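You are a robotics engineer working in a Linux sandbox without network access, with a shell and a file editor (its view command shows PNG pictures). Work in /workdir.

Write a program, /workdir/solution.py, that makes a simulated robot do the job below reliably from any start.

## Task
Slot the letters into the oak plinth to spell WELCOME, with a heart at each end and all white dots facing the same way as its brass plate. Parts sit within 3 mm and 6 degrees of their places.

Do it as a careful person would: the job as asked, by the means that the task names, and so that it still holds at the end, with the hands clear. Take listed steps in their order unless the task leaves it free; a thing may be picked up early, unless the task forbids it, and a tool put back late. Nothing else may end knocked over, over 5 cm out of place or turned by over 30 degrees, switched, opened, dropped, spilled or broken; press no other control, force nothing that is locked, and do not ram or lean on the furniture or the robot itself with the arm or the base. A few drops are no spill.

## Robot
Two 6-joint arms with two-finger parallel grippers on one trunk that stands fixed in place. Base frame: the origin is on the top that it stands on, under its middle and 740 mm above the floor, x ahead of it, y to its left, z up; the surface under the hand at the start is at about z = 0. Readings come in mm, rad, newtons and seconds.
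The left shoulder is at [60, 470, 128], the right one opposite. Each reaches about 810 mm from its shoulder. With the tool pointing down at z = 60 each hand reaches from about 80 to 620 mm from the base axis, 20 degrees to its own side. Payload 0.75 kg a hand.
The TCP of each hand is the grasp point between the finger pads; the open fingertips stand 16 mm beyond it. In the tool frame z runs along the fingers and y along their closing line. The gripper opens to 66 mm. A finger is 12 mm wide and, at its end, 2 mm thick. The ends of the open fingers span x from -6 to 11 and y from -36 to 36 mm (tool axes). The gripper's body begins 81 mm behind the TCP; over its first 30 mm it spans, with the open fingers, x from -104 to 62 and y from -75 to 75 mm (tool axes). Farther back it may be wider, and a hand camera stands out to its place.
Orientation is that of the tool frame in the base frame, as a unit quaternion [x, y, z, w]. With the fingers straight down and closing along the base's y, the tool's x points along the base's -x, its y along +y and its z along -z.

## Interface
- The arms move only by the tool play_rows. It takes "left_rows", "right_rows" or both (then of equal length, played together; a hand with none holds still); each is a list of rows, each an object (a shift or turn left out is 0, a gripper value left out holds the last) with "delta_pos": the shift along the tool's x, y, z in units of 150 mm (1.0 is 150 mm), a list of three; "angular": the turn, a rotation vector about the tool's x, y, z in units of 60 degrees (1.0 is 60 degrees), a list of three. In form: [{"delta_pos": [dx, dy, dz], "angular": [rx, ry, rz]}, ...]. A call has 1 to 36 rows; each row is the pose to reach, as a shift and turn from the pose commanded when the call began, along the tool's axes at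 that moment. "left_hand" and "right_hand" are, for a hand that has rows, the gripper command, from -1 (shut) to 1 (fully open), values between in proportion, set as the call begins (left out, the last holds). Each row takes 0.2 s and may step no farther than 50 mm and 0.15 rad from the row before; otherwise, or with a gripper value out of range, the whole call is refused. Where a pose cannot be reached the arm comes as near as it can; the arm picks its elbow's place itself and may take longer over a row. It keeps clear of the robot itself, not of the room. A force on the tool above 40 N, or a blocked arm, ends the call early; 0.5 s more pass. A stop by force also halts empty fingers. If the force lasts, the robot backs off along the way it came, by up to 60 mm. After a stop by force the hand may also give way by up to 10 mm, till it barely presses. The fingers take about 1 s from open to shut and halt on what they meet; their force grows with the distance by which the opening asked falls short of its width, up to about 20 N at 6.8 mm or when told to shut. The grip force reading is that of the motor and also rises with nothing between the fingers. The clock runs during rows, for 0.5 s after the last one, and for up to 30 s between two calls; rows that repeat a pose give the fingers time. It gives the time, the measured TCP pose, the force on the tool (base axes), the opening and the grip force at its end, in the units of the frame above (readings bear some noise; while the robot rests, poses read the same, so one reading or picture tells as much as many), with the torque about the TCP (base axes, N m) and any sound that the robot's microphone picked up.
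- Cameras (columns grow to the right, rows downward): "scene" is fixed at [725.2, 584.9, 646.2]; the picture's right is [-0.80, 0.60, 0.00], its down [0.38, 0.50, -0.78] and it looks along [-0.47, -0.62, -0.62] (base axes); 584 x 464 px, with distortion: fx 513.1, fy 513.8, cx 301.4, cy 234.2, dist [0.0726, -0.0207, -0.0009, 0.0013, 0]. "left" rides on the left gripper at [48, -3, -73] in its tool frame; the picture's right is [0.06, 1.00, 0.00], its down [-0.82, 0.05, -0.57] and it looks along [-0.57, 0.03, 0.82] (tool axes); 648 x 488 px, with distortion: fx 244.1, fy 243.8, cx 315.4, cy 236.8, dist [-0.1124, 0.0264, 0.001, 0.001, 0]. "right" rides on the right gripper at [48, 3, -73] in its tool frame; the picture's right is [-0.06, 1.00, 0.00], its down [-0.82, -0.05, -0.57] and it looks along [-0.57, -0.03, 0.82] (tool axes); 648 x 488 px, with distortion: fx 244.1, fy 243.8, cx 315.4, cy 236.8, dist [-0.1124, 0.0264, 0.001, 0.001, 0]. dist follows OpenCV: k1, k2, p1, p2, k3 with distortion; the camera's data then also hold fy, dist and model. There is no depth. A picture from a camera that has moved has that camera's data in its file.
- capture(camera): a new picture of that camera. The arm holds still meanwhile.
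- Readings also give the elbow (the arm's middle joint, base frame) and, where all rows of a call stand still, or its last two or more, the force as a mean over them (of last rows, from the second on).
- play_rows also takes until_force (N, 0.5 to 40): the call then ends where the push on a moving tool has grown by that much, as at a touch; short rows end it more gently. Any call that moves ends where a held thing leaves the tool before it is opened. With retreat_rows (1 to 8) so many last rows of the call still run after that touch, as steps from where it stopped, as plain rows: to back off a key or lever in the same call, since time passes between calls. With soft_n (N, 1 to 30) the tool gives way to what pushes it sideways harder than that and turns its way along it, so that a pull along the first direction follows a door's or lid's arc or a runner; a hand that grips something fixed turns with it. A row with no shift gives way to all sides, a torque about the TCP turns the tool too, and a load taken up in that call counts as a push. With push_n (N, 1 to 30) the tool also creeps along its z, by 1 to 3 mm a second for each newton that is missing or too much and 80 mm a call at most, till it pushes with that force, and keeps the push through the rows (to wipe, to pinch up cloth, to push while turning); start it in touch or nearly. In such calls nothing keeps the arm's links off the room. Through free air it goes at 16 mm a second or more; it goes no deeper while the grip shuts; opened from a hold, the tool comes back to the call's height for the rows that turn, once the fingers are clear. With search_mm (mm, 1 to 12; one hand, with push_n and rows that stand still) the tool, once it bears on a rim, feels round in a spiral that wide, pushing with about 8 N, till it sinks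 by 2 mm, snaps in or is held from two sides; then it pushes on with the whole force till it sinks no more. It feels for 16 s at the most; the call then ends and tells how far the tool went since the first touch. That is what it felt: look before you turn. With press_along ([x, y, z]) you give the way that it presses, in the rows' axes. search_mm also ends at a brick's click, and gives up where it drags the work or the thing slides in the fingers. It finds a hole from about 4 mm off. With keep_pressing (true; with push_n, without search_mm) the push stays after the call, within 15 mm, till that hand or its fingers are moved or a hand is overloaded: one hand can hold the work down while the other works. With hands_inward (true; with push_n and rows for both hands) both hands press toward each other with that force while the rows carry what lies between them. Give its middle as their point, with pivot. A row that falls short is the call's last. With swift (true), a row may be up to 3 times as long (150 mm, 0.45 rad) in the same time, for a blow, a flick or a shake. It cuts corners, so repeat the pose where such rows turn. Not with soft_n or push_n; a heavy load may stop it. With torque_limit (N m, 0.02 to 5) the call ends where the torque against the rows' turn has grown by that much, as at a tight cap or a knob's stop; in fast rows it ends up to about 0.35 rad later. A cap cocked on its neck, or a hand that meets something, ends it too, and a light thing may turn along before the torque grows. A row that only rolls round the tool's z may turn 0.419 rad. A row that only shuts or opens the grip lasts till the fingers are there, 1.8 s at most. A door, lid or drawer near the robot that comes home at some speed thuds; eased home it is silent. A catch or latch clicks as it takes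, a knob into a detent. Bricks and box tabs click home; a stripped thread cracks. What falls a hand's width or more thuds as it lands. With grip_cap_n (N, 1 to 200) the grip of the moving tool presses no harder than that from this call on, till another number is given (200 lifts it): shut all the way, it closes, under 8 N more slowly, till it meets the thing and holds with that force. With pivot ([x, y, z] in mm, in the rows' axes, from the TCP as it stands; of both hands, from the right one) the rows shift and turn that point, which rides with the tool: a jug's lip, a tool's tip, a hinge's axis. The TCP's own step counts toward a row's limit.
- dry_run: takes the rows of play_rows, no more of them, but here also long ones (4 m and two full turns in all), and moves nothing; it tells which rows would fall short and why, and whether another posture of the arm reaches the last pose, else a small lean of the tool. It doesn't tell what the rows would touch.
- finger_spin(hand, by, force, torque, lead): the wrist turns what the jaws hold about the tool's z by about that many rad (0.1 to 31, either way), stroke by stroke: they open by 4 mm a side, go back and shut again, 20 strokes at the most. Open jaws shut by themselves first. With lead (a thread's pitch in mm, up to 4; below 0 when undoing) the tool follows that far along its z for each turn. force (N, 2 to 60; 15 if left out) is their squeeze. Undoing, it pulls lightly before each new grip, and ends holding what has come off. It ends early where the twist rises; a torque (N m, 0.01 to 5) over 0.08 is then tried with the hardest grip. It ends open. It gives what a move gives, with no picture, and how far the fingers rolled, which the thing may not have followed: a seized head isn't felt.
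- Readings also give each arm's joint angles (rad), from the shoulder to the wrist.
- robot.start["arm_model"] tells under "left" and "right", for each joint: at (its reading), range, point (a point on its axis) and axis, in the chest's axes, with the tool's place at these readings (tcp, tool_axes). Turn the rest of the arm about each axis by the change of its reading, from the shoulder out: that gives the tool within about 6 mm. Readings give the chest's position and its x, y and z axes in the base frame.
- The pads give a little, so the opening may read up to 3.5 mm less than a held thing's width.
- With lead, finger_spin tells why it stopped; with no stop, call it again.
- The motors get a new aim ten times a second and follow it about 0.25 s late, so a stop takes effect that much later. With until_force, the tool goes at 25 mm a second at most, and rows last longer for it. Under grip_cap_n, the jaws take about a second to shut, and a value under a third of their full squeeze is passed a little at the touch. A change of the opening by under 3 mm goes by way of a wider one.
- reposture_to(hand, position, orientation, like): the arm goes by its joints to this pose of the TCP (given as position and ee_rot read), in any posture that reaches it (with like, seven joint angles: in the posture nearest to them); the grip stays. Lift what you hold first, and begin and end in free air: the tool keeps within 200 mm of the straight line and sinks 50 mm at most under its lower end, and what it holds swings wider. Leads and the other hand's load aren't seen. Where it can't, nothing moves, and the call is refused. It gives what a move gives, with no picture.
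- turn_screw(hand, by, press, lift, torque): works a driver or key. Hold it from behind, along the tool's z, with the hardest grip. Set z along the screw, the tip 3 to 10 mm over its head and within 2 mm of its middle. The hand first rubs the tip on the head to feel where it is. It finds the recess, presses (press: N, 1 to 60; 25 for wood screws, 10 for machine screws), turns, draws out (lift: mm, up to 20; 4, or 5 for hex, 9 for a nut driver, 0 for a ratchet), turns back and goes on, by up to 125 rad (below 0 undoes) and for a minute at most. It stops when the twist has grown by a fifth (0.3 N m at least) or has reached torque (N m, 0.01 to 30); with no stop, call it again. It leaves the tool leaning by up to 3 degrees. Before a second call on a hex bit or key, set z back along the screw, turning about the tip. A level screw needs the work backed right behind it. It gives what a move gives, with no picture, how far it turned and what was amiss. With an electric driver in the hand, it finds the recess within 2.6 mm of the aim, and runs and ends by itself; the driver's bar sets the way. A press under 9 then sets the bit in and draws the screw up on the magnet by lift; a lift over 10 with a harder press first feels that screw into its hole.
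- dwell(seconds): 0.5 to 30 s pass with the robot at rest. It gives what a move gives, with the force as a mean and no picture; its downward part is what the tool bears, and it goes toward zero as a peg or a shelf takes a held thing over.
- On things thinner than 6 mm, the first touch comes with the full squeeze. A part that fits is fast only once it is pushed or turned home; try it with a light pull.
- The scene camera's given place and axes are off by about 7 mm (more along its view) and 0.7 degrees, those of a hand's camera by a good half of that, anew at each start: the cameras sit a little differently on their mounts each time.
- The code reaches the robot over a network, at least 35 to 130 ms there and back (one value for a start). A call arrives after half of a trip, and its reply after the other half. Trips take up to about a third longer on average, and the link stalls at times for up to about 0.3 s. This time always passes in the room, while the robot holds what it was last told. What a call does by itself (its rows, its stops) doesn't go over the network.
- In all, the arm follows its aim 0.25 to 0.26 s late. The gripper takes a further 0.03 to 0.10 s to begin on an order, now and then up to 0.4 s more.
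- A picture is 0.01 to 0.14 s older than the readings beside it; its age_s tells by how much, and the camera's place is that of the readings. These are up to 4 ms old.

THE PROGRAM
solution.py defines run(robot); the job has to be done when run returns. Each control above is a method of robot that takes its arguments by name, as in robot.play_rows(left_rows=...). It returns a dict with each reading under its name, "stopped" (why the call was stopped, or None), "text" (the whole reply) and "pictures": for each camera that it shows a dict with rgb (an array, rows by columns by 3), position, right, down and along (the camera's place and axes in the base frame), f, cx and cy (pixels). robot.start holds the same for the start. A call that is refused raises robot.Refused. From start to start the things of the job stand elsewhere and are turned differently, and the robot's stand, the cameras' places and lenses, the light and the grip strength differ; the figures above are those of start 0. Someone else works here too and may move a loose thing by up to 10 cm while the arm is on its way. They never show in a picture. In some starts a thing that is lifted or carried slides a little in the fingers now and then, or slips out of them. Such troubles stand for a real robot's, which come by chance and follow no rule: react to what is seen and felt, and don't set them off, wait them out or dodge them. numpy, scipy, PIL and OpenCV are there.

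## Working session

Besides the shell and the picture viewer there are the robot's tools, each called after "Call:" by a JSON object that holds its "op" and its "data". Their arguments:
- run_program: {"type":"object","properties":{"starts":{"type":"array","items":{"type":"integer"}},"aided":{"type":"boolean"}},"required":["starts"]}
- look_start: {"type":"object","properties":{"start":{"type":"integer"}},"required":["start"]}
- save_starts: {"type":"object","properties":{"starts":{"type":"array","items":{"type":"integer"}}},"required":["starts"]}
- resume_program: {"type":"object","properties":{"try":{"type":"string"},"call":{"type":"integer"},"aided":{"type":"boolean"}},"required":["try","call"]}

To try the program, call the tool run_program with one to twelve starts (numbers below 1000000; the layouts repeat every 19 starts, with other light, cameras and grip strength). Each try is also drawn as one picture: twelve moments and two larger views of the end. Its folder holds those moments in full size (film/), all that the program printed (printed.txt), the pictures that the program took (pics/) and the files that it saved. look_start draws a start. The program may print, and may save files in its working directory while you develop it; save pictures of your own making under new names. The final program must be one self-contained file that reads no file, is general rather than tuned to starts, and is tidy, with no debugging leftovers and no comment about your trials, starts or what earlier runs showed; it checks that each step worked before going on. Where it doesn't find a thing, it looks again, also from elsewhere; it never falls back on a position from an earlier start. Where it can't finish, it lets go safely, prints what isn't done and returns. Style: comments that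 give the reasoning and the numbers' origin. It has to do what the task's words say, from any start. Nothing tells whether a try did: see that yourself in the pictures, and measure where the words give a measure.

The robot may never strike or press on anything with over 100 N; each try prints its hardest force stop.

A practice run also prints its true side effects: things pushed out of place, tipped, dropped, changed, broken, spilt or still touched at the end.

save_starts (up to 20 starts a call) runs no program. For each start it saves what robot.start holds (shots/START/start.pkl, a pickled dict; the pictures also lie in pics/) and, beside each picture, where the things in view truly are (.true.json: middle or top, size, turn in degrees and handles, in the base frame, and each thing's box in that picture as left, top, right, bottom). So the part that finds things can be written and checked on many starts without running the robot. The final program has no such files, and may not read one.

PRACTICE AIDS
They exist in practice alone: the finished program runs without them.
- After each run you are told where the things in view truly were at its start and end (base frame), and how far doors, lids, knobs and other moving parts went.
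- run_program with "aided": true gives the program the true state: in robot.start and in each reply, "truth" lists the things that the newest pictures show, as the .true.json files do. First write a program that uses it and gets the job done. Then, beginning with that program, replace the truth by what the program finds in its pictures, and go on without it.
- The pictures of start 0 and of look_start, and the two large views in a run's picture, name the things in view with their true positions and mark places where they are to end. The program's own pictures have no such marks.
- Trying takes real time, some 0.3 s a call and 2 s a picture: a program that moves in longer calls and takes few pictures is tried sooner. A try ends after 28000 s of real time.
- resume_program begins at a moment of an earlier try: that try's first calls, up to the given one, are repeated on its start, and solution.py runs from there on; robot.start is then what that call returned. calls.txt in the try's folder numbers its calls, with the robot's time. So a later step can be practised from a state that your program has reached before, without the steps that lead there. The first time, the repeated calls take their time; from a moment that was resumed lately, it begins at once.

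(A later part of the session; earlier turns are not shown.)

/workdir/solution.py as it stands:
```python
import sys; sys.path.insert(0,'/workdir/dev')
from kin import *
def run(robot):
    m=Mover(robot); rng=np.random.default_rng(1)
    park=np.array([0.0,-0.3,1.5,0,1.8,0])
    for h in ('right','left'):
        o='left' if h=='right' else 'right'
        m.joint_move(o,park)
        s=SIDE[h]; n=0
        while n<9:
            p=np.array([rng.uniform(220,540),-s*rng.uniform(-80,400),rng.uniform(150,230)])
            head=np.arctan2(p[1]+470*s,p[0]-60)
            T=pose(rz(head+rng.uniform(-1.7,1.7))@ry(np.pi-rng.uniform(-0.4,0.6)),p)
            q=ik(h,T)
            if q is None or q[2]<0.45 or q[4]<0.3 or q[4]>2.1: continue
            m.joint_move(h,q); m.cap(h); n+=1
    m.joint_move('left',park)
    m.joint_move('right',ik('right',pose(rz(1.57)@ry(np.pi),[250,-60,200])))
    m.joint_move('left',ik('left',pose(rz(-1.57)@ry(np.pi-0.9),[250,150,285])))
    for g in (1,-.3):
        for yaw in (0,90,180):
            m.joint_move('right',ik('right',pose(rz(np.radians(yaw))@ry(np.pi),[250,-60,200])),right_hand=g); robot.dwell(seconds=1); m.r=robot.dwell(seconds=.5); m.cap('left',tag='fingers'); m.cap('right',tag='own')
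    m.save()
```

```bash
cd /workdir; ls; ls src dev; wc -l src/*.py; cat build.sh
```

```text
build.sh
dev
mont.py
pics
runs
shots
solution.py
src
start0
v
dev:
__pycache__
bun0.pkl
bun12.pkl
bun6.pkl
bundle0.py
cal1.py
fing.py
fit0.pkl
fit12.pkl
fit6.pkl
fric.py
kerr.py
kin.py
rect.py
shapefit.py
sol.py
tips.py
vis0.py

src:
10_geometry.py
20_kinematics.py
30_shapes.py
40_view.py
50_map.py
60_fit.py
   88 src/10_geometry.py
   64 src/20_kinematics.py
  203 src/30_shapes.py
  143 src/40_view.py
  244 src/50_map.py
   97 src/60_fit.py
  839 total
#!/bin/bash
# build.sh        -> final solution.py ; build.sh dev -> with the logging hooks appended
cd /workdir; cat src/*.py > dev/sol.py
if [ "$1" = dev ]; then cat dev/sol.py dev/hooks.py > solution.py; elif [ "$1" = final ]; then cp dev/sol.py solution.py; fi
```

```bash
cd /workdir; cat src/10_geometry.py src/20_kinematics.py src/30_shapes.py
```

```text
import cv2
import numpy as np
from scipy import ndimage
from scipy.spatial.transform import Rotation

# ---------------------------------------------------------------------------
# Rigid motions.  Lengths are in mm, angles in rad, poses are 4 x 4 matrices.
# ---------------------------------------------------------------------------

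DEG = np.pi / 180
UP = np.array([0.0, 0.0, 1.0])


def rot_x(a):
    c, s = np.cos(a), np.sin(a)
    return np.array([[1.0, 0, 0], [0, c, -s], [0, s, c]])


def rot_y(a):
    c, s = np.cos(a), np.sin(a)
    return np.array([[c, 0, s], [0, 1.0, 0], [-s, 0, c]])


def rot_z(a):
    c, s = np.cos(a), np.sin(a)
    return np.array([[c, -s, 0], [s, c, 0], [0, 0, 1.0]])


def pose(rot=None, at=(0, 0, 0)):
    out = np.eye(4)
    if rot is not None:
        out[:3, :3] = rot
    out[:3, 3] = at
    return out


def inverse(t):
    return pose(t[:3, :3].T, -t[:3, :3].T @ t[:3, 3])


def apply(t, points):
    return points @ t[:3, :3].T + t[:3, 3]


def shifted(t, by):
    return pose(t[:3, :3], t[:3, 3] + by)


def from_twist(x):
    """The pose of a shift x[:3] and a rotation vector x[3:]."""
    return pose(cv2.Rodrigues(np.array(x[3:], float))[0], x[:3])


def to_twist(t):
    return np.r_[t[:3, 3], Rotation.from_matrix(t[:3, :3]).as_rotvec()]


def gap(a, b):
    """Distance and angle between two poses."""
    cos = (np.sum(a[:3, :3] * b[:3, :3]) - 1) / 2
    return np.linalg.norm(a[:3, 3] - b[:3, 3]), np.arccos(np.clip(cos, -1, 1))


def between(a, b, share):
    return a @ from_twist(share * to_twist(inverse(a) @ b))


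def adjoint(t):
    """Takes a small twist given in the frame t to the frame in which t is given."""
    rot = t[:3, :3]
    out = np.zeros((6, 6))
    out[:3, :3] = out[3:, 3:] = rot
    out[:3, 3:] = np.cross(t[:3, 3], rot.T).T
    return out


def unit(v):
    return v / np.maximum(np.linalg.norm(v, axis=-1, keepdims=True), 1e-9)


def heading(t):
    return np.arctan2(t[1, 0], t[0, 0])


def wrap(a):
    return (a + np.pi) % (2 * np.pi) - np.pi


# ---------------------------------------------------------------------------
# Arm kinematics.  The lengths and limits are those of robot.start["arm_model"];
# its third joint is a dummy and is left out.  The left arm mirrors the right.
# ---------------------------------------------------------------------------

HANDS = ("right", "left")
MIRROR = {"right": 1.0, "left": -1.0}
SHOULDER = {"right": np.array([60.0, -470.0, 128.0]), "left": np.array([60.0, 470.0, 128.0])}
UPPER_ARM = np.array([59.55, 0.0, 300.0])
FOREARM = 300.0
WRIST_TO_TCP = 199.8
JOINT_LOW = np.array([-3.054, -1.815, 0.035, -3.054, -1.832, -3.054])
JOINT_HIGH = np.array([3.054, 1.221, 3.106, 3.054, 2.199, 3.054])
REAL_JOINTS = [0, 1, 3, 4, 5, 6]


def other(hand):
    return HANDS[hand == "right"]


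def chain(hand, q):
    """The tool's pose, and a point on each joint's axis and that axis."""
    side, shoulder = MIRROR[hand], SHOULDER[hand]
    waist = rot_z(side * q[0])
    upper = waist @ rot_y(q[1])
    elbow = shoulder + upper @ UPPER_ARM
    fore = upper @ rot_y(q[2])
    wrist = elbow + FOREARM * fore[:, 2]
    rolled = fore @ rot_z(side * q[3])
    bent = rolled @ rot_y(q[4])
    tool = pose(bent @ rot_z(side * q[5]), wrist + WRIST_TO_TCP * bent[:, 2])
    points = np.array([shoulder, shoulder, elbow, wrist, wrist, wrist])
    axes = np.array([side * UP, waist[:, 1], waist[:, 1], side * fore[:, 2], rolled[:, 1], side * bent[:, 2]])
    return tool, points, axes


def forward(hand, q):
    return chain(hand, q)[0]


def jacobian(hand, q):
    """The tool's pose, and its twist in its own axes for a turn of each joint."""
    tool, points, axes = chain(hand, q)
    rot = tool[:3, :3]
    return tool, np.c_[np.cross(axes, tool[:3, 3] - points) @ rot, axes @ rot].T


def backward(hand, tool):
    """Joint angles for a tool pose, elbow up and wrist bent down; None if it is too far."""
    side = MIRROR[hand]
    wrist = tool[:3, 3] - WRIST_TO_TCP * tool[:3, 2] - SHOULDER[hand]
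    upper, kink = np.linalg.norm(UPPER_ARM), np.arctan2(UPPER_ARM[0], UPPER_ARM[2])
    cos = (wrist @ wrist - upper ** 2 - FOREARM ** 2) / (2 * upper * FOREARM)
    if abs(cos) >= 1:
        return None
    fold = np.arccos(cos)
    waist = np.arctan2(wrist[1], wrist[0])
    lift = (np.arctan2(np.hypot(wrist[0], wrist[1]), wrist[2])
            - np.arctan2(FOREARM * np.sin(fold), upper + FOREARM * cos) - kink)
    rest = (rot_z(waist) @ rot_y(lift + fold + kink)).T @ tool[:3, :3]
    return np.array([side * waist, lift, fold + kink, side * np.arctan2(rest[1, 2], rest[0, 2]),
                     np.arccos(np.clip(rest[2, 2], -1, 1)), side * np.arctan2(rest[2, 1], -rest[2, 0])])


# ---------------------------------------------------------------------------
# The parts.  Each is an outline in its x (reading direction) and z (up), 18 mm
# thick along y, with the dots on the -y face and the origin under the tenon.
# The outlines were measured on pictures rectified to the parts' faces.
# ---------------------------------------------------------------------------

HALF_THICK = 9.0
COLLAR_TOP = 19.6
TOP = 79.0
# Tenon and collar.  The tenon's lowest 2.5 mm are bevelled all round, which guides it into a socket.
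FOOT = [(-14, 2.5), (-11.5, 0), (11.5, 0), (14, 2.5), (14, 15), (24, 15),
        (24, COLLAR_TOP), (-24, COLLAR_TOP), (-24, 15), (-14, 15)]
SOCKET_DEPTH = 14.0
PAINT, WOOD = 1, 2


def mirrored(right_half):
    """A symmetric outline from its right half, which is listed from the bottom up."""
    return right_half + [(-x, z) for x, z in right_half[::-1] if x]


def oval(x, z, half_width, half_height, first, last):
    angles = np.linspace(first, last, int(abs(last - first) / 14) + 1) * DEG
    return [(x + half_width * np.cos(a), max(z + half_height * np.sin(a), COLLAR_TOP)) for a in angles]


# Counter-clockwise round the paint; a second outline is a hole.
OUTLINES = {
    "W": [mirrored([(0, 41), (6.5, COLLAR_TOP), (15.7, COLLAR_TOP), (25.6, TOP), (15.7, TOP), (9.8, 45.3),
                    (3.3, 69.3)])],
    "E": [[(-18.6, COLLAR_TOP), (18.6, COLLAR_TOP), (18.6, 30), (-7.2, 30), (-7.2, 44.3), (13.6, 44.3),
           (13.6, 54.3), (-7.2, 54.3), (-7.2, 68.9), (18.6, 68.9), (18.6, TOP), (-18.6, TOP)]],
    "L": [[(-18.6, COLLAR_TOP), (18.6, COLLAR_TOP), (18.6, 30), (-7.2, 30), (-7.2, TOP), (-18.6, TOP)]],
    "C": [oval(0, 49, 22.6, 30, 29, 331) + oval(0, 49, 11.8, 19.6, 323, 37)],
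    "O": [oval(0, 49, 22.3, 30, 0, 345), oval(0, 49, 11.8, 19.5, 345, 0)],
    "M": [mirrored([(0, 32.4), (13.7, 53.9), (13.7, COLLAR_TOP), (24, COLLAR_TOP), (24, TOP), (15, TOP),
                    (0, 50.3)])],
    "T": [mirrored([(5.9, COLLAR_TOP), (5.9, 69), (21.8, 69), (21.8, TOP)])],
    "heart": [mirrored([(5, COLLAR_TOP), (12.5, 27.5), (19.5, 35.5), (23, 41.5), (24.3, 48.5), (23, 54.5),
                        (19.5, 59), (15, 61.8), (10, 62.6), (5, 61), (1.5, 57.5), (0, 55.5)])],
}
SYMMETRIC = ("W", "O", "M", "T", "heart")
# The sockets' contents as read from the plate's side, and the one spare letter.
WORD = ("heart", "W", "E", "L", "C", "O", "M", "E", "heart")
SPARE = "T"


class Shape:
    """A part's solid, with what is needed to find it in pictures."""

    CELL = 0.25
    CORNER = np.array([-40.0, -12.0])

    def __init__(self, name):
        self.name = name
        self.colour = "pink" if name == "heart" else "green"
        self.outlines = [np.array(outline, float) for outline in OUTLINES[name]]
        self.labels = np.zeros((420, 320), np.uint8)
        for label, outlines in ((WOOD, [np.array(FOOT)]), (PAINT, self.outlines)):
            cells = [np.round((o - self.CORNER) / self.CELL * 16).astype(np.int32) for o in outlines]
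            cv2.fillPoly(self.labels, cells, label, shift=4)
        solid = self.labels > 0
        self.distance = self.CELL * (ndimage.distance_transform_edt(~solid)
                                     - ndimage.distance_transform_edt(solid)).astype(np.float32)
        self.paint_depth = self.CELL * ndimage.distance_transform_edt(self.labels == PAINT).astype(np.float32)
        self.corners = np.concatenate(self.outlines + [np.array(FOOT)])
        self.half = np.array([np.abs(self.corners[:, 0]).max(), HALF_THICK, self.corners[:, 1].max() / 2])
        self.middle = np.array([0, 0, self.half[2]])
        self.weight_at = self.lift(self.grid(2.0, PAINT, WOOD), [0]).mean(0)
        self.paint_points = self.lift(self.grid(5.0, PAINT), [-5.5, 5.5])
        self.foot_points = self.lift(self.grid(5.0, WOOD), [-5.5, 5.5])
        face = self.grid(1.5, PAINT)
        self.face_points = face[self.lookup(self.paint_depth, face) > 2.5]
        self.hull = self.corners[cv2.convexHull(self.corners.astype(np.float32), returnPoints=False)[:, 0]]
        self.hull_points = self.lift(self.hull, [-HALF_THICK, HALF_THICK])
        self.make_edges()
        self.make_rests()

    def lookup(self, table, flat):
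        """A table's values at points (x, z) of the outline's plane."""
        cells = (flat - self.CORNER) / self.CELL + 0.5
        return table[cells[..., 1].clip(0, 419).astype(int), cells[..., 0].clip(0, 319).astype(int)]

    def grid(self, spacing, *labels):
        flat = np.stack(np.meshgrid(np.arange(-30 + spacing / 2, 30, spacing), np.arange(spacing / 2, 80, spacing)), -1)
        return flat[np.isin(self.lookup(self.labels, flat), labels)]

    @staticmethod
    def lift(flat, depths):
        return np.concatenate([np.insert(np.asarray(flat, float), 1, y, axis=1) for y in depths])

    def clearance(self, points):
        """Roughly how far points, in the part's frame, are outside it."""
        flat = points[..., ::2]
        near = flat.clip(self.CORNER + 1, self.CORNER + [79, 104])
        a = self.lookup(self.distance, near) + np.linalg.norm(flat - near, axis=-1)
        b = np.abs(points[..., 1]) - HALF_THICK
        return np.hypot(np.maximum(a, 0), np.maximum(b, 0)) + np.minimum(np.maximum(a, b), 0)

    def make_edges(self):
        """Points along all edges: place, direction, the two faces' normals, label, and whether it is convex."""
        rows, across = [], np.array([0, 1.0, 0])
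        for label, outline in [(PAINT, o) for o in self.outlines] + [(WOOD, np.array(FOOT, float))]:
            corners = self.lift(outline, [0])
            sides = np.roll(corners, -1, 0) - corners
            normals = np.cross(across, unit(sides))
            for k, (corner, side, normal) in enumerate(zip(corners, sides, normals)):
                if label == WOOD and min(corner[2], corner[2] + side[2]) < 1:
                    continue  # the bevel lies in shadow
                joint = label == PAINT and max(corner[2], corner[2] + side[2]) < COLLAR_TOP + 0.1
                count = max(1, int(round(np.linalg.norm(side) / 4)))
                for point in corner + side * (np.arange(count)[:, None] + 0.5) / count:
                    if label == WOOD and self.lookup(self.labels, (point + normal)[::2]) == PAINT:
                        continue
                    for y in (-1, 1):
                        rows.append((point + y * HALF_THICK * across, unit(side), y * across,
                                     y * across if joint else normal, -UP if joint else y * across + normal,
                                     label, not joint, joint))
                before = normals[k - 1]
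                joint = label == PAINT and corner[2] < COLLAR_TOP + 0.1
                if joint:
                    before, normal = UP, (normal if abs(normal[0]) > abs(before[0]) else before)
                convex = not joint and np.cross(sides[k - 1], side)[1] < 0
                if abs(normal[0]) > 1e-3 or not joint:
                    for y in (-6, -2, 2, 6):
                        rows.append((corner + y * across, across, before, normal,
                                     normal - UP if joint else before + normal, label, convex, joint))
        columns = [np.array(column) for column in zip(*rows)]
        self.edge_at, self.edge_along, self.edge_first, self.edge_second, self.edge_out = columns[:5]
        self.edge_label, self.edge_convex, self.edge_joint = columns[5:]
        self.edge_sharp = np.sum(self.edge_first * self.edge_second, 1) < 0.6

    def make_rests(self):
        """The poses in which it can lie on the table, turned so that its middle is over the origin; upright first."""
        turns = [np.eye(3), rot_x(np.pi / 2), rot_x(-np.pi / 2)]
        for a, b in zip(self.hull, np.roll(self.hull, -1, 0)):
            length = np.linalg.norm(b - a)
            share = (self.weight_at[::2] - a) @ (b - a) / length ** 2
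            turn = rot_y(np.arctan2(*(b - a)[::-1]))
            if length > 8 and 0 < share < 1 and turn[2, 2] < 0.9:
                turns.append(turn)
        self.rests = []
        for turn in turns:
            middle = turn @ self.middle
            self.rests.append(pose(turn, (-middle[0], -middle[1], -(self.hull_points @ turn[2]).min())))

    def cast(self, starts, ways, steps=14):
        """The label that each ray (part's frame, unit direction) meets first, or 0."""
        low, high = self.middle - self.half, self.middle + self.half
        ways = np.where(np.abs(ways) < 1e-6, 1e-6, ways)
        a, b = (low - starts) / ways, (high - starts) / ways
        enter, leave = np.maximum(np.minimum(a, b).max(-1), 0), np.maximum(a, b).min(-1)
        met = np.zeros(len(ways), np.uint8)
        some = np.flatnonzero(leave > enter)
        reach = enter[some, None] + (leave - enter)[some, None] * np.linspace(0.01, 0.99, steps)
        flat = np.broadcast_to(starts, ways.shape)[some, None, ::2] + reach[..., None] * ways[some, None, ::2]
        labels = self.lookup(self.labels, flat)
        met[some] = labels[np.arange(len(some)), np.argmax(labels > 0, 1)]
        return met


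SHAPES = {name: Shape(name) for name in OUTLINES}


# ---------------------------------------------------------------------------
# The gripper, in the tool's frame, as measured with the other hand's camera
# ---------------------------------------------------------------------------

FULL_OPENING = 66.0
# Sections of a finger: z, its span in x, and its span in y beyond half the opening.
FINGER = np.array([(16, -2, 8, 0, 2.5), (0, -6, 11, 0.5, 10), (-20, -16, 17, 3, 22), (-32, -22, 21, 4, 28),
                   (-45, -29, 29, 5, 31), (-57, -25, 25, 6, 32), (-76, -20, 20, 6, 32)], float)
# Rail, camera on its stalk, motor, the block on the far side with its arm, and the wrist: low and high corners.
BODY = np.array([((-22, -78, -98), (26, 78, -76)), ((20, -11, -96), (62, 11, -73)),
                 ((-36, -36, -166), (22, 36, -97)), ((-104, -26, -134), (-58, 26, -96)),
                 ((-60, -16, -132), (-34, 16, -112)), ((-36, -36, -225), (36, 36, -166))], float)


def finger_sections(opening, heights):
    """The corners of both fingers' sections at these z: 2 fingers x heights x 4 corners x 3."""
    x0, x1, y0, y1 = (np.interp(heights, FINGER[::-1, 0], FINGER[::-1, k]) for k in range(1, 5))
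    one = np.stack([np.stack([x, y + opening / 2, heights], -1)
                    for x, y in ((x0, y0), (x1, y0), (x1, y1), (x0, y1))], 1)
    return np.stack([one, one * [1, -1, 1]])


def finger_points(opening):
    """Points on the fingers' skin, close enough that no 10 mm stroke passes between them."""
    corners = finger_sections(opening, np.array([16, 11, 6, 0, -7, -14, -22, -30, -38, -46, -56, -66.0]))
    following = np.roll(corners, -1, 2)
    return np.concatenate([corners, (2 * corners + following)[:, 2:] / 3,
                           (corners + 2 * following)[:, 4:] / 3], 1).reshape(-1, 3)


def box_skin(low, high, spacing):
    axes = [np.linspace(a, b, int(np.ceil((b - a) / spacing)) + 1) for a, b in zip(low, high)]
    points = np.stack(np.meshgrid(*axes), -1).reshape(-1, 3)
    return points[np.any((points == low) | (points == high), 1)]


BODY_POINTS = np.concatenate([box_skin(low, high, 17.0 if high[2] > -100 else 25.0) for low, high in BODY])
```

```bash
cd /workdir; cat src/40_view.py src/50_map.py src/60_fit.py
```

```text
# ---------------------------------------------------------------------------
# Pictures
# ---------------------------------------------------------------------------

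def sample(image, pixels):
    """Bilinear values of an image at an array of (column, row) pairs."""
    flat = pixels.reshape(-1, 2).astype(np.float32)
    if not len(flat):
        return np.zeros(pixels.shape[:-1] + image.shape[2:], image.dtype)
    grid = np.resize(flat, (-(-len(flat) // 256), 256, 2))  # remap wants short sides
    values = cv2.remap(image, grid, None, cv2.INTER_LINEAR, borderMode=cv2.BORDER_REPLICATE)
    return values.reshape((-1,) + image.shape[2:])[:len(flat)].reshape(pixels.shape[:-1] + image.shape[2:])


# Shares of a colour hold in light and shade; the 20 keeps the grain of dark pixels out.
def greenness(c):
    return (c[..., 1] - np.maximum(c[..., 0], c[..., 2])) / (c[..., 1] + 20)


def pinkness(c):
    r, g, b = c[..., 0], c[..., 1], c[..., 2]
    return np.minimum(0.5 * (r - g), 2 * (b - g) + 0.15 * r) / (r + 20)


def woodness(c):
    return np.minimum(c[..., 1] - c[..., 2], 3 * (c[..., 0] - c[..., 1]) + 15) / (c[..., 1] + 20)


def is_paint(colour, c):
    """Both limits lie about midway between the palest paint and the most tinted table."""
    return greenness(c) > 0.07 if colour == "green" else pinkness(c) > 0.085


def any_paint(c):
    return is_paint("green", c) | is_paint("pink", c)


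# Mixes of red, green and blue that are high on a thing and low round it.  Being linear, they
# put a blurred edge at its true place.
GLOW = np.array([0.5, 0.5, -0.35], np.float32)
TINT = {"green": np.array([-0.6, 1.0, -0.4], np.float32), "pink": np.array([0.55, -1.2, 0.65], np.float32)}


def camera_pose(picture):
    u, _, vt = np.linalg.svd(np.array([picture["right"], picture["down"], picture["along"]]).T)
    return pose(u @ vt, picture["position"])


class View:
    """One picture, with its lens, its colour maps and the best known pose of its camera."""

    def __init__(self, camera, picture, joints=None, opening=None):
        self.camera, self.joints, self.opening = camera, joints, opening
        self.read = camera_pose(picture)
        self.pose = self.read
        self.slack = np.zeros(6)
        self.focal = np.array([picture["f"], picture.get("fy", picture["f"])])
        self.centre = np.array([picture["cx"], picture["cy"]])
        self.dist = np.array(picture.get("dist", np.zeros(5)), float)
        self.rgb = np.ascontiguousarray(picture["rgb"], np.uint8)
        self.size = np.array(self.rgb.shape[1::-1])
        self.fingers = np.zeros(self.rgb.shape[:2], np.uint8)

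    def colours(self, pixels):
        return sample(self.rgb, pixels).astype(np.float32)

    def mask_fingers(self, eye):
        """Marks where the hand's own fingers and rail hide the room."""
        sections = finger_sections(self.opening, np.linspace(16, -76, 24))
        pieces = [finger[k:k + 2].reshape(-1, 3) for finger in sections for k in range(23)]
        pieces += [box_skin((-22, y, -98), (26, y + 26, -76), 6.0) for y in range(-78, 78, 26)]
        for piece in pieces:
            points = apply(inverse(eye), piece)
            points = points[points[:, 2] > 8]
            if len(points) > 2:
                cv2.fillConvexPoly(self.fingers, cv2.convexHull(self.lens(points).round().astype(np.int32)), 1)
        self.fingers = cv2.dilate(self.fingers, np.ones((9, 9), np.uint8))

    def shows(self, points, margin=2.0):
        """Which of these points, in the camera's frame, are in the picture and not behind a finger."""
        pixels = self.lens(points)
        return (points[..., 2] > 20) & self.inside(pixels, margin) & (sample(self.fingers, pixels) == 0)

    def lens(self, points):
        """Pixels of points that are given in the camera's frame."""
        z = np.maximum(points[..., 2], 1.0)
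        x, y = points[..., 0] / z, points[..., 1] / z
        r2 = np.minimum(x * x + y * y, 4.0)  # the lens model ends outside the picture
        k1, k2, p1, p2, k3 = self.dist
        k = 1 + r2 * (k1 + r2 * (k2 + r2 * k3))
        bent = np.stack([x * k + 2 * p1 * x * y + p2 * (r2 + 2 * x * x),
                         y * k + p1 * (r2 + 2 * y * y) + 2 * p2 * x * y], -1)
        return bent * self.focal + self.centre

    def lens_slope(self, points):
        """Pixels, and their derivative by the points."""
        near = self.lens(points[:, None] + np.r_[np.zeros((1, 3)), 0.01 * np.eye(3)])
        return near[:, 0], (near[:, 1:] - near[:, :1]).transpose(0, 2, 1) / 0.01

    def local(self, points):
        return (points - self.pose[:3, 3]) @ self.pose[:3, :3]

    def project(self, points):
        return self.lens(self.local(points))

    def inside(self, pixels, margin=2.0):
        return np.all((pixels > margin) & (pixels < self.size - 1 - margin), -1)

    def rays(self, pixels):
        """Unit directions, in the camera's frame, of pixels."""
        matrix = np.array([[self.focal[0], 0, self.centre[0]], [0, self.focal[1], self.centre[1]], [0, 0, 1]])
        flat = cv2.undistortPointsIter(np.array(pixels, float).reshape(-1, 1, 2), matrix, self.dist, None, None,
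                                       (cv2.TERM_CRITERIA_COUNT, 20, 0)).reshape(-1, 2)
        return unit(np.c_[flat, np.ones(len(flat))])

    def edge_normals(self, points, along, outward):
        """Pixels of edge points (camera frame), the edges' outward normals there, and the pixels' slope."""
        pixels, slope = self.lens_slope(points)
        tangent = unit(np.einsum("nij,nj->ni", slope, along))
        normal = tangent[:, ::-1] * [1, -1]
        flip = np.einsum("ni,nij,nj->n", normal, slope, outward) < 0
        normal[flip] *= -1
        return pixels, normal, slope


def find_steps(view, mix, pixels, normals, reach):
    """Along each normal, the offset and size of the steepest fall of a colour mix (None: of any change)."""
    offsets = np.arange(-reach - 1, reach + 1.1, 0.5)
    line = pixels[:, None] + offsets[:, None] * normals[:, None]
    side = (normals[:, ::-1] * [1, -1])[:, None]
    profile = view.colours(np.stack([line - side, line, line + side])).mean(0)
    fall, offsets = profile[:, :-4] - profile[:, 4:], offsets[2:-2]
    fall = np.linalg.norm(fall, axis=-1) if mix is None else fall @ mix
    peak = np.zeros(fall.shape, bool)
    peak[:, 1:-1] = (fall[:, 1:-1] >= fall[:, :-2]) & (fall[:, 1:-1] >= fall[:, 2:])
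    # Of several steps the nearer is the likelier.
    best = np.argmax(peak * fall * np.exp(-0.5 * (offsets / reach) ** 2), 1).clip(1, len(offsets) - 2)
    rows = np.arange(len(pixels))
    a, b, c = fall[rows, best - 1], fall[rows, best], fall[rows, best + 1]
    fine = (0.5 * (a - c) / np.minimum(a - 2 * b + c, -1e-6)).clip(-1, 1)
    return offsets[best] + 0.5 * fine, b * peak[rows, best]


# ---------------------------------------------------------------------------
# The plinth and the two holders ("bars"), and the calibration that they give
# ---------------------------------------------------------------------------

class Bar:
    """A wooden bar with a row of sockets.  Its x runs along it; its origin is on the table."""

    def __init__(self, size, count, pitch, mouth):
        self.size = np.array(size, float)
        self.top = self.size[2]
        self.sockets = (np.arange(count) - (count - 1) / 2) * pitch
        self.mouth = np.array(mouth)
        self.pose = None
        self.taken = set()
        # Points on the edges of the top face, with normals that lead off that face.
        rims = [self.outline(0.0, self.size[:2] / 2, 7.0, 1)]
        rims += [self.outline(x, self.mouth / 2, 7.0, -1) for x in self.sockets]
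        self.points = np.concatenate([rim[0] for rim in rims])
        self.normals = np.concatenate([rim[1] for rim in rims])
        self.owner = np.concatenate([[k - 1] * len(rim[0]) for k, rim in enumerate(rims)])

    def outline(self, middle, half, spacing, sense):
        points, normals = [], []
        for axis in (0, 1):
            for sign in (1, -1):
                for s in np.linspace(3 - half[axis], half[axis] - 3, max(3, int(2 * half[axis] / spacing))):
                    point, normal = np.array([middle, 0, self.top]), np.zeros(3)
                    point[axis] += s
                    point[1 - axis] += sign * half[1 - axis]
                    normal[1 - axis] = sign * sense
                    points.append(point)
                    normals.append(normal)
        return np.array(points), np.array(normals)

    def edges_in(self, view, margin):
        """The edge points that lie in the picture: their numbers, places in the camera's frame, pixels, normals."""
        relative = inverse(view.pose) @ self.pose
        points = apply(relative, self.points)
        keep = view.shows(points, margin) & ~np.isin(self.owner, list(self.taken))
        outward = self.normals[keep] @ relative[:3, :3].T
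        pixels, normals, slope = view.edge_normals(points[keep], np.cross(outward, relative[:3, 2]), outward)
        return np.flatnonzero(keep), points[keep], pixels, normals, slope

    def match(self, view, reach):
        """Pairs the edge points with steps from lit wood to something darker that is not a part."""
        index, _, pixels, normals, _ = self.edges_in(view, reach + 3)
        offset, fall = find_steps(view, GLOW, pixels, normals, reach)
        found = pixels + offset[:, None] * normals
        on, off = view.colours(found - 2 * normals), view.colours(found + 2 * normals)
        # A holder's top may be burnt out to white.
        good = (fall > 8) & (on @ GLOW > 70) & ((woodness(on) > 0.03) | (on[:, 0] > 245)) & ~any_paint(off)
        return index[good], found[good], normals[good], offset[good]


def lit_wood(rgb):
    colours = rgb.astype(np.float32)
    return (colours @ GLOW) * ~any_paint(colours) * (woodness(colours) > -0.02)


def make_bars():
    """The plinth, then the holders: size, number of sockets, their pitch and mouth, as measured."""
    return [Bar((530, 72, 30), 9, 57.0, (29.6, 19.7)),
            Bar((390, 52, 20), 5, 80.0, (31.1, 20.6)),
            Bar((390, 52, 20), 5, 80.0, (31.1, 20.6))]


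class Calibration:
    """Where the cameras, the hands and the bars truly are.

    An arm's readings are off mainly by a fixed amount in each joint, at its foot
    and in its camera's mount.  Those 18 numbers for each arm, the scene camera's
    error and the bars' places are fitted together to the bars' edges in all
    pictures, which leaves about 0.5 mm and 0.1 degrees.
    """

    FIRST = {"right": 0, "left": 18, "scene": 36}
    FIRST_BAR = 42
    # What a single picture may differ from that model by.
    SLACK = np.r_[[0.5] * 3, [0.12 * DEG] * 3]
    # Neighbouring edge points err alike, so each counts as if it were this coarse (px).
    EDGE_NOISE = 1.2

    def __init__(self, start, bars):
        self.bars = bars
        self.x = np.zeros(self.FIRST_BAR + 3 * len(bars))
        self.mount = {}
        spread = np.zeros((len(self.x), len(self.x)))
        for hand, k in ((hand, self.FIRST[hand]) for hand in HANDS):
            tool, slope = jacobian(hand, np.array(start["arm_model"][hand]["at"])[REAL_JOINTS])
            self.mount[hand] = inverse(tool) @ camera_pose(start["pictures"][hand])
            # Joints, foot and mount: the task gives 2 to 6 degrees at the tool, 4 mm and 0.4 degrees at the mount.
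            block = np.diag(np.r_[[2.5 * DEG] * 6, [6.0] * 3, [0.5 * DEG] * 3, [3.0] * 3, [0.35 * DEG] * 3])
            # The fingertips are off by millimetres only, so the foot makes up for the joints there.
            block[6:9, :6] = -tool[:3, :3] @ slope[:3] * 2.5 * DEG
            spread[k:k + 18, k:k + 18] = block
        spread[36:42, 36:42] = np.diag(np.r_[5.0, 5.0, 8.0, [0.6 * DEG] * 3])
        self.mean, self.cov = self.x.copy(), spread @ spread.T
        for k in range(len(bars)):
            self.loosen(k, 30.0)
        self.fitted_cov = self.cov

    def bar_slice(self, k):
        return slice(self.FIRST_BAR + 3 * k, self.FIRST_BAR + 3 * k + 3)

    def loosen(self, k, by):
        """Bar k may have moved by so many mm, at its middle or at its ends."""
        s = self.bar_slice(k)
        self.cov[s, s] += np.diag([by, by, by / 200]) ** 2

    def put_bar(self, k, x, y, yaw):
        self.x[self.bar_slice(k)] = self.mean[self.bar_slice(k)] = x, y, yaw
        self.bars[k].pose = pose(rot_z(yaw), (x, y, 0))

    def foot(self, hand):
        k = self.FIRST[hand]
        return shifted(from_twist(self.x[k + 6:k + 12]), SHOULDER[hand]) @ pose(at=-SHOULDER[hand])

    def offsets(self, hand):
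        return self.x[self.FIRST[hand]:self.FIRST[hand] + 6]

    def tool(self, hand, q):
        """The tool's true pose at the joint readings q."""
        return self.foot(hand) @ forward(hand, q + self.offsets(hand))

    def joints(self, hand, tool):
        """The joint readings at which the tool truly has this pose, or None."""
        q = backward(hand, inverse(self.foot(hand)) @ tool)
        return None if q is None else q - self.offsets(hand)

    def eye(self, hand):
        """The hand camera's true pose in the tool's frame."""
        k = self.FIRST[hand]
        return from_twist(self.x[k + 12:k + 18]) @ self.mount[hand]

    def place(self, view):
        """Sets the view's pose; returns the camera's twist for a change of each fitted number."""
        k = self.FIRST[view.camera]
        slope = np.zeros((6, len(self.x)))
        if view.camera == "scene":
            camera = view.read @ from_twist(self.x[k:k + 6])
            slope[:, k:k + 6] = np.eye(6)
        else:
            hand = view.camera
            # The camera's own reading is finer than that of the joints.
            rest = inverse(forward(hand, view.joints) @ self.mount[hand]) @ view.read
            tool, by_joint = jacobian(hand, view.joints + self.offsets(hand))
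            camera = self.foot(hand) @ tool @ self.eye(hand) @ rest
            from_tool = adjoint(inverse(self.eye(hand)))
            slope[:, k:k + 6] = from_tool @ by_joint
            slope[:, k + 6:k + 12] = adjoint(inverse(shifted(camera, -SHOULDER[hand] - self.x[k + 6:k + 9])))
            slope[:, k + 12:k + 18] = from_tool
        view.pose = camera @ from_twist(view.slack)
        return slope

    def doubt(self, view):
        """By how many pixels the bars may be off in this view."""
        slope = self.place(view)
        cov = np.zeros((6, 6))
        for k, bar in enumerate(self.bars):
            relative = slope.copy()
            relative[:, self.bar_slice(k)] -= adjoint(inverse(shifted(view.pose, -bar.pose[:3, 3])))[:, [0, 1, 5]]
            cov += relative @ self.fitted_cov @ relative.T / len(self.bars)
        height = max(view.pose[2, 3], 100.0)
        return view.focal[0] * np.sqrt(np.trace(cov[:3, :3]) / height ** 2 + np.trace(cov[3:, 3:]))

    def swing(self, view, span):
        """Tries all turns of a hand about its fingertips up to span, and keeps the one that shows the bars best."""
        parts = [bar.edges_in(view, -10) for bar in self.bars]
        points, pixels, normals, slope = (np.concatenate([p[i] for p in parts]) for i in (1, 2, 3, 4))
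        pivot = inverse(self.eye(view.camera))[:3, 3]
        flow = np.einsum("nij,njk->nik", slope, np.stack([np.cross(points - pivot, e) for e in np.eye(3)], -1))
        steps = np.arange(-span, span + 1e-6, 0.8 * DEG)
        turns = np.array(np.meshgrid(steps, steps, steps)).reshape(3, -1).T
        wood = cv2.GaussianBlur(lit_wood(view.rgb), (0, 0), 2.0)
        moved = pixels[::2] + np.einsum("nik,wk->wni", flow[::2], turns)
        step = sample(wood, moved - 3 * normals[::2]) - sample(wood, moved + 3 * normals[::2])
        turn = turns[np.argmax((step.clip(-40, 40) * view.inside(moved)).sum(1))]
        view.slack = to_twist(from_twist(view.slack) @ from_twist(np.r_[pivot, turn]) @ pose(at=-pivot))
        self.place(view)

    def fit(self, views, reaches):
        """Gauss-Newton over all numbers, with the edges sought anew within each of the reaches (px)."""
        prior = np.linalg.inv(self.cov)
        for reach in reaches:
            for view in views:
                self.place(view)
            matches = [[bar.match(view, reach) for bar in self.bars] for view in views]
            for _ in range(2):
                info, pull, own = prior.copy(), prior @ (self.mean - self.x), []
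                for view, match in zip(views, matches):
                    h, g = self.normal_equations(view, match, reach)
                    # The view's own slack is solved for and dropped (Schur complement).
                    gain = np.linalg.solve(h[:6, :6], np.c_[h[:6, 6:], g[:6]])
                    info += h[6:, 6:] - h[6:, :6] @ gain[:, :-1]
                    pull += g[6:] - h[6:, :6] @ gain[:, -1]
                    own.append(gain)
                step = np.linalg.solve(info, pull)
                self.x += step
                for view, gain in zip(views, own):
                    view.slack = view.slack + gain[:, -1] - gain[:, :-1] @ step
                for k, bar in enumerate(self.bars):
                    x, y, yaw = self.x[self.bar_slice(k)]
                    bar.pose = pose(rot_z(yaw), (x, y, 0))
        self.fitted_cov = np.linalg.inv(info)
        for view in views:
            self.place(view)

    def normal_equations(self, view, match, reach):
        slope = self.place(view)
        rows, misses = [], []
        for k, (bar, (index, found, normals, _)) in enumerate(zip(self.bars, match)):
            world = apply(bar.pose, bar.points[index])
            points = view.local(world)
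            pixels, lens = view.lens_slope(points)
            across = np.einsum("ni,nij->nj", normals, lens)
            by_camera = np.c_[-across, np.cross(across, points)]
            by_all = by_camera @ slope
            across = across @ view.pose[:3, :3].T
            by_all[:, self.bar_slice(k)] = np.c_[across[:, :2], np.cross(world - bar.pose[:3, 3], across)[:, 2]]
            rows.append(np.c_[by_camera, by_all])
            misses.append(np.sum((found - pixels) * normals, 1))
        rows, miss = np.concatenate(rows), np.concatenate(misses)
        weight = 1 / (1 + (3 * miss / reach) ** 2) ** 2 / self.EDGE_NOISE ** 2
        h, g = rows.T @ (rows * weight[:, None]), rows.T @ (weight * miss)
        h[:6, :6] += np.diag(self.SLACK ** -2)
        g[:6] -= view.slack * self.SLACK ** -2
        return h, g

    def commit(self):
        """What was fitted becomes the prior for later pictures."""
        self.mean, self.cov = self.x.copy(), (self.fitted_cov + self.fitted_cov.T) / 2

    def align(self, view):
        """Brings one new view into line with the bars, searching as widely as its doubt calls for."""
        doubt = self.doubt(view)
        if doubt > 5 and view.camera != "scene":
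            self.swing(view, min(2.0 * doubt / view.focal[0], 9 * DEG))
        return (8, 8, 5, 3, 2) if doubt > 2.5 else (4, 2)

    def agreement(self, view):
        """For each bar, how many of its edge points are found where they should be, and how many are in the picture."""
        return [(int(np.sum(np.abs(bar.match(view, 3)[3]) < 1)), len(bar.edges_in(view, 6)[0])) for bar in self.bars]


# ---------------------------------------------------------------------------
# Fitting a part to pictures
# ---------------------------------------------------------------------------

def behind_bars(bars, eye, points):
    """Which points (base frame) a bar hides from this eye."""
    hidden = np.zeros(len(points), bool)
    low = np.flatnonzero(points[:, 2] < 30)
    for bar in bars if len(low) else ():
        to_bar = inverse(bar.pose)
        starts = apply(to_bar, points[low]) - [0, 0, bar.top / 2]
        ways = apply(to_bar, eye) - [0, 0, bar.top / 2] - starts + 1e-9
        a, b = (-bar.size / 2 - starts) / ways, (bar.size / 2 - starts) / ways
        hidden[low] |= np.maximum(a, b).min(1) > np.maximum(np.minimum(a, b).max(1), 0)
    return hidden


def in_sight(view, bars, points, eye=None):
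    """Which points (base frame) neither a bar nor a finger hides.  eye: the camera's pose on a hand that holds them."""
    local = view.local(points)
    seen = view.shows(local)
    if eye is not None:  # the camera looks along the gap, so the fingers hide nothing in it
        seen |= (np.abs(apply(eye, local)[:, 1]) < view.opening / 2 + 3) & view.inside(view.lens(local))
    return seen & ~behind_bars(bars, view.pose[:3, 3], points)


def match_part(shape, at, view, bars, reach, eye=None):
    """Pairs a part's visible edges with steps in the picture.

    Returns the edges' numbers, the steps' pixels, normals and offsets, whether each is on
    the paint's rim, and how many rim points were sought.
    """
    sight = unit(apply(inverse(at), view.pose[:3, 3]) - shape.edge_at)
    first, second = np.sum(sight * shape.edge_first, 1), np.sum(sight * shape.edge_second, 1)
    contour = shape.edge_convex & (first * second < 0)
    # Faces seen at under 8 degrees are too thin in the picture to tell their two edges apart.
    crease = (shape.edge_sharp | shape.edge_joint) & (np.minimum(first, second) > 0.14)
    rim = (shape.edge_label == PAINT) & (contour | crease & shape.edge_joint)
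    index = np.flatnonzero(rim if reach > 3 else contour | crease)
    beside = shape.edge_at[index] + 0.4 * (shape.edge_first + shape.edge_second)[index]
    free = shape.cast(beside, sight[index]) == 0
    rim = rim[index] & (shape.edge_joint[index] | (shape.cast(beside, -sight[index]) != PAINT))
    free &= in_sight(view, bars, apply(at, shape.edge_at[index]), eye) & (rim | (reach <= 3))
    index, rim = index[free], rim[free]
    relative = inverse(view.pose) @ at
    rot = relative[:3, :3]
    pixels, normals, _ = view.edge_normals(apply(relative, shape.edge_at[index]),
                                           shape.edge_along[index] @ rot.T, shape.edge_out[index] @ rot.T)
    offset, fall = np.zeros(len(index)), np.zeros(len(index))
    for some, mix in ((rim, TINT[shape.colour]), (~rim, None)):
        if some.any():
            offset[some], fall[some] = find_steps(view, mix, pixels[some], normals[some], reach)
    found = pixels + offset[:, None] * normals
    on, off = (is_paint(shape.colour, view.colours(found + k * normals)) for k in (-1.5, 3.0))
    good = np.where(rim, (fall > 5) & on & ~off, fall > 15)
    return index[good], found[good], normals[good], offset[good], rim[good], int(rim.sum())


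def fit_part(shape, at, views, bars, spread, reaches, prior=None, eye=None):
    """Moves a part's pose onto its edges in the views.

    spread: 6 x 6 square root of the covariance of its twist from the prior pose, about its
    middle and in the base's axes.  Returns the pose and the share of its rim that was found.
    """
    prior = at if prior is None else prior
    loose = np.linalg.inv(spread @ spread.T)
    share = 0.0
    for reach in reaches:
        matches = [match_part(shape, at, view, bars, reach, eye) for view in views]
        for _ in range(2):
            middle = apply(at, shape.middle)
            back = np.r_[apply(prior, shape.middle) - middle, to_twist(pose(prior[:3, :3] @ at[:3, :3].T))[3:]]
            info, pull, close = loose.copy(), loose @ back, 0
            for view, (index, found, normals, _, rim, _) in zip(views, matches):
                world = apply(at, shape.edge_at[index])
                pixels, lens = view.lens_slope(view.local(world))
                across = np.einsum("ni,nij->nj", normals, lens) @ view.pose[:3, :3].T
                rows = np.c_[across, np.cross(world - middle, across)]
                miss = np.sum((found - pixels) * normals, 1)
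                weight = np.where(rim, 1.0, 0.5) / (1 + (2 * miss / reach) ** 2) ** 2
                info += rows.T @ (rows * weight[:, None])
                pull += rows.T @ (weight * miss)
                close += np.sum(rim & (np.abs(miss) < 1.2))
            at = shifted(from_twist(np.linalg.solve(info, pull)) @ shifted(at, -middle), middle)
        share = close / max(sum(match[5] for match in matches), 10)
    return at, share


def spread_of(*sigmas):
    """The spread for fit_part from three sigmas in mm and three in degrees."""
    return np.diag(np.array(sigmas, float) * [1, 1, 1, DEG, DEG, DEG])


ANY_WAY = spread_of(10, 10, 6, 10, 10, 20)
ON_TABLE = spread_of(10, 10, 0.05, 0.05, 0.05, 20)
```

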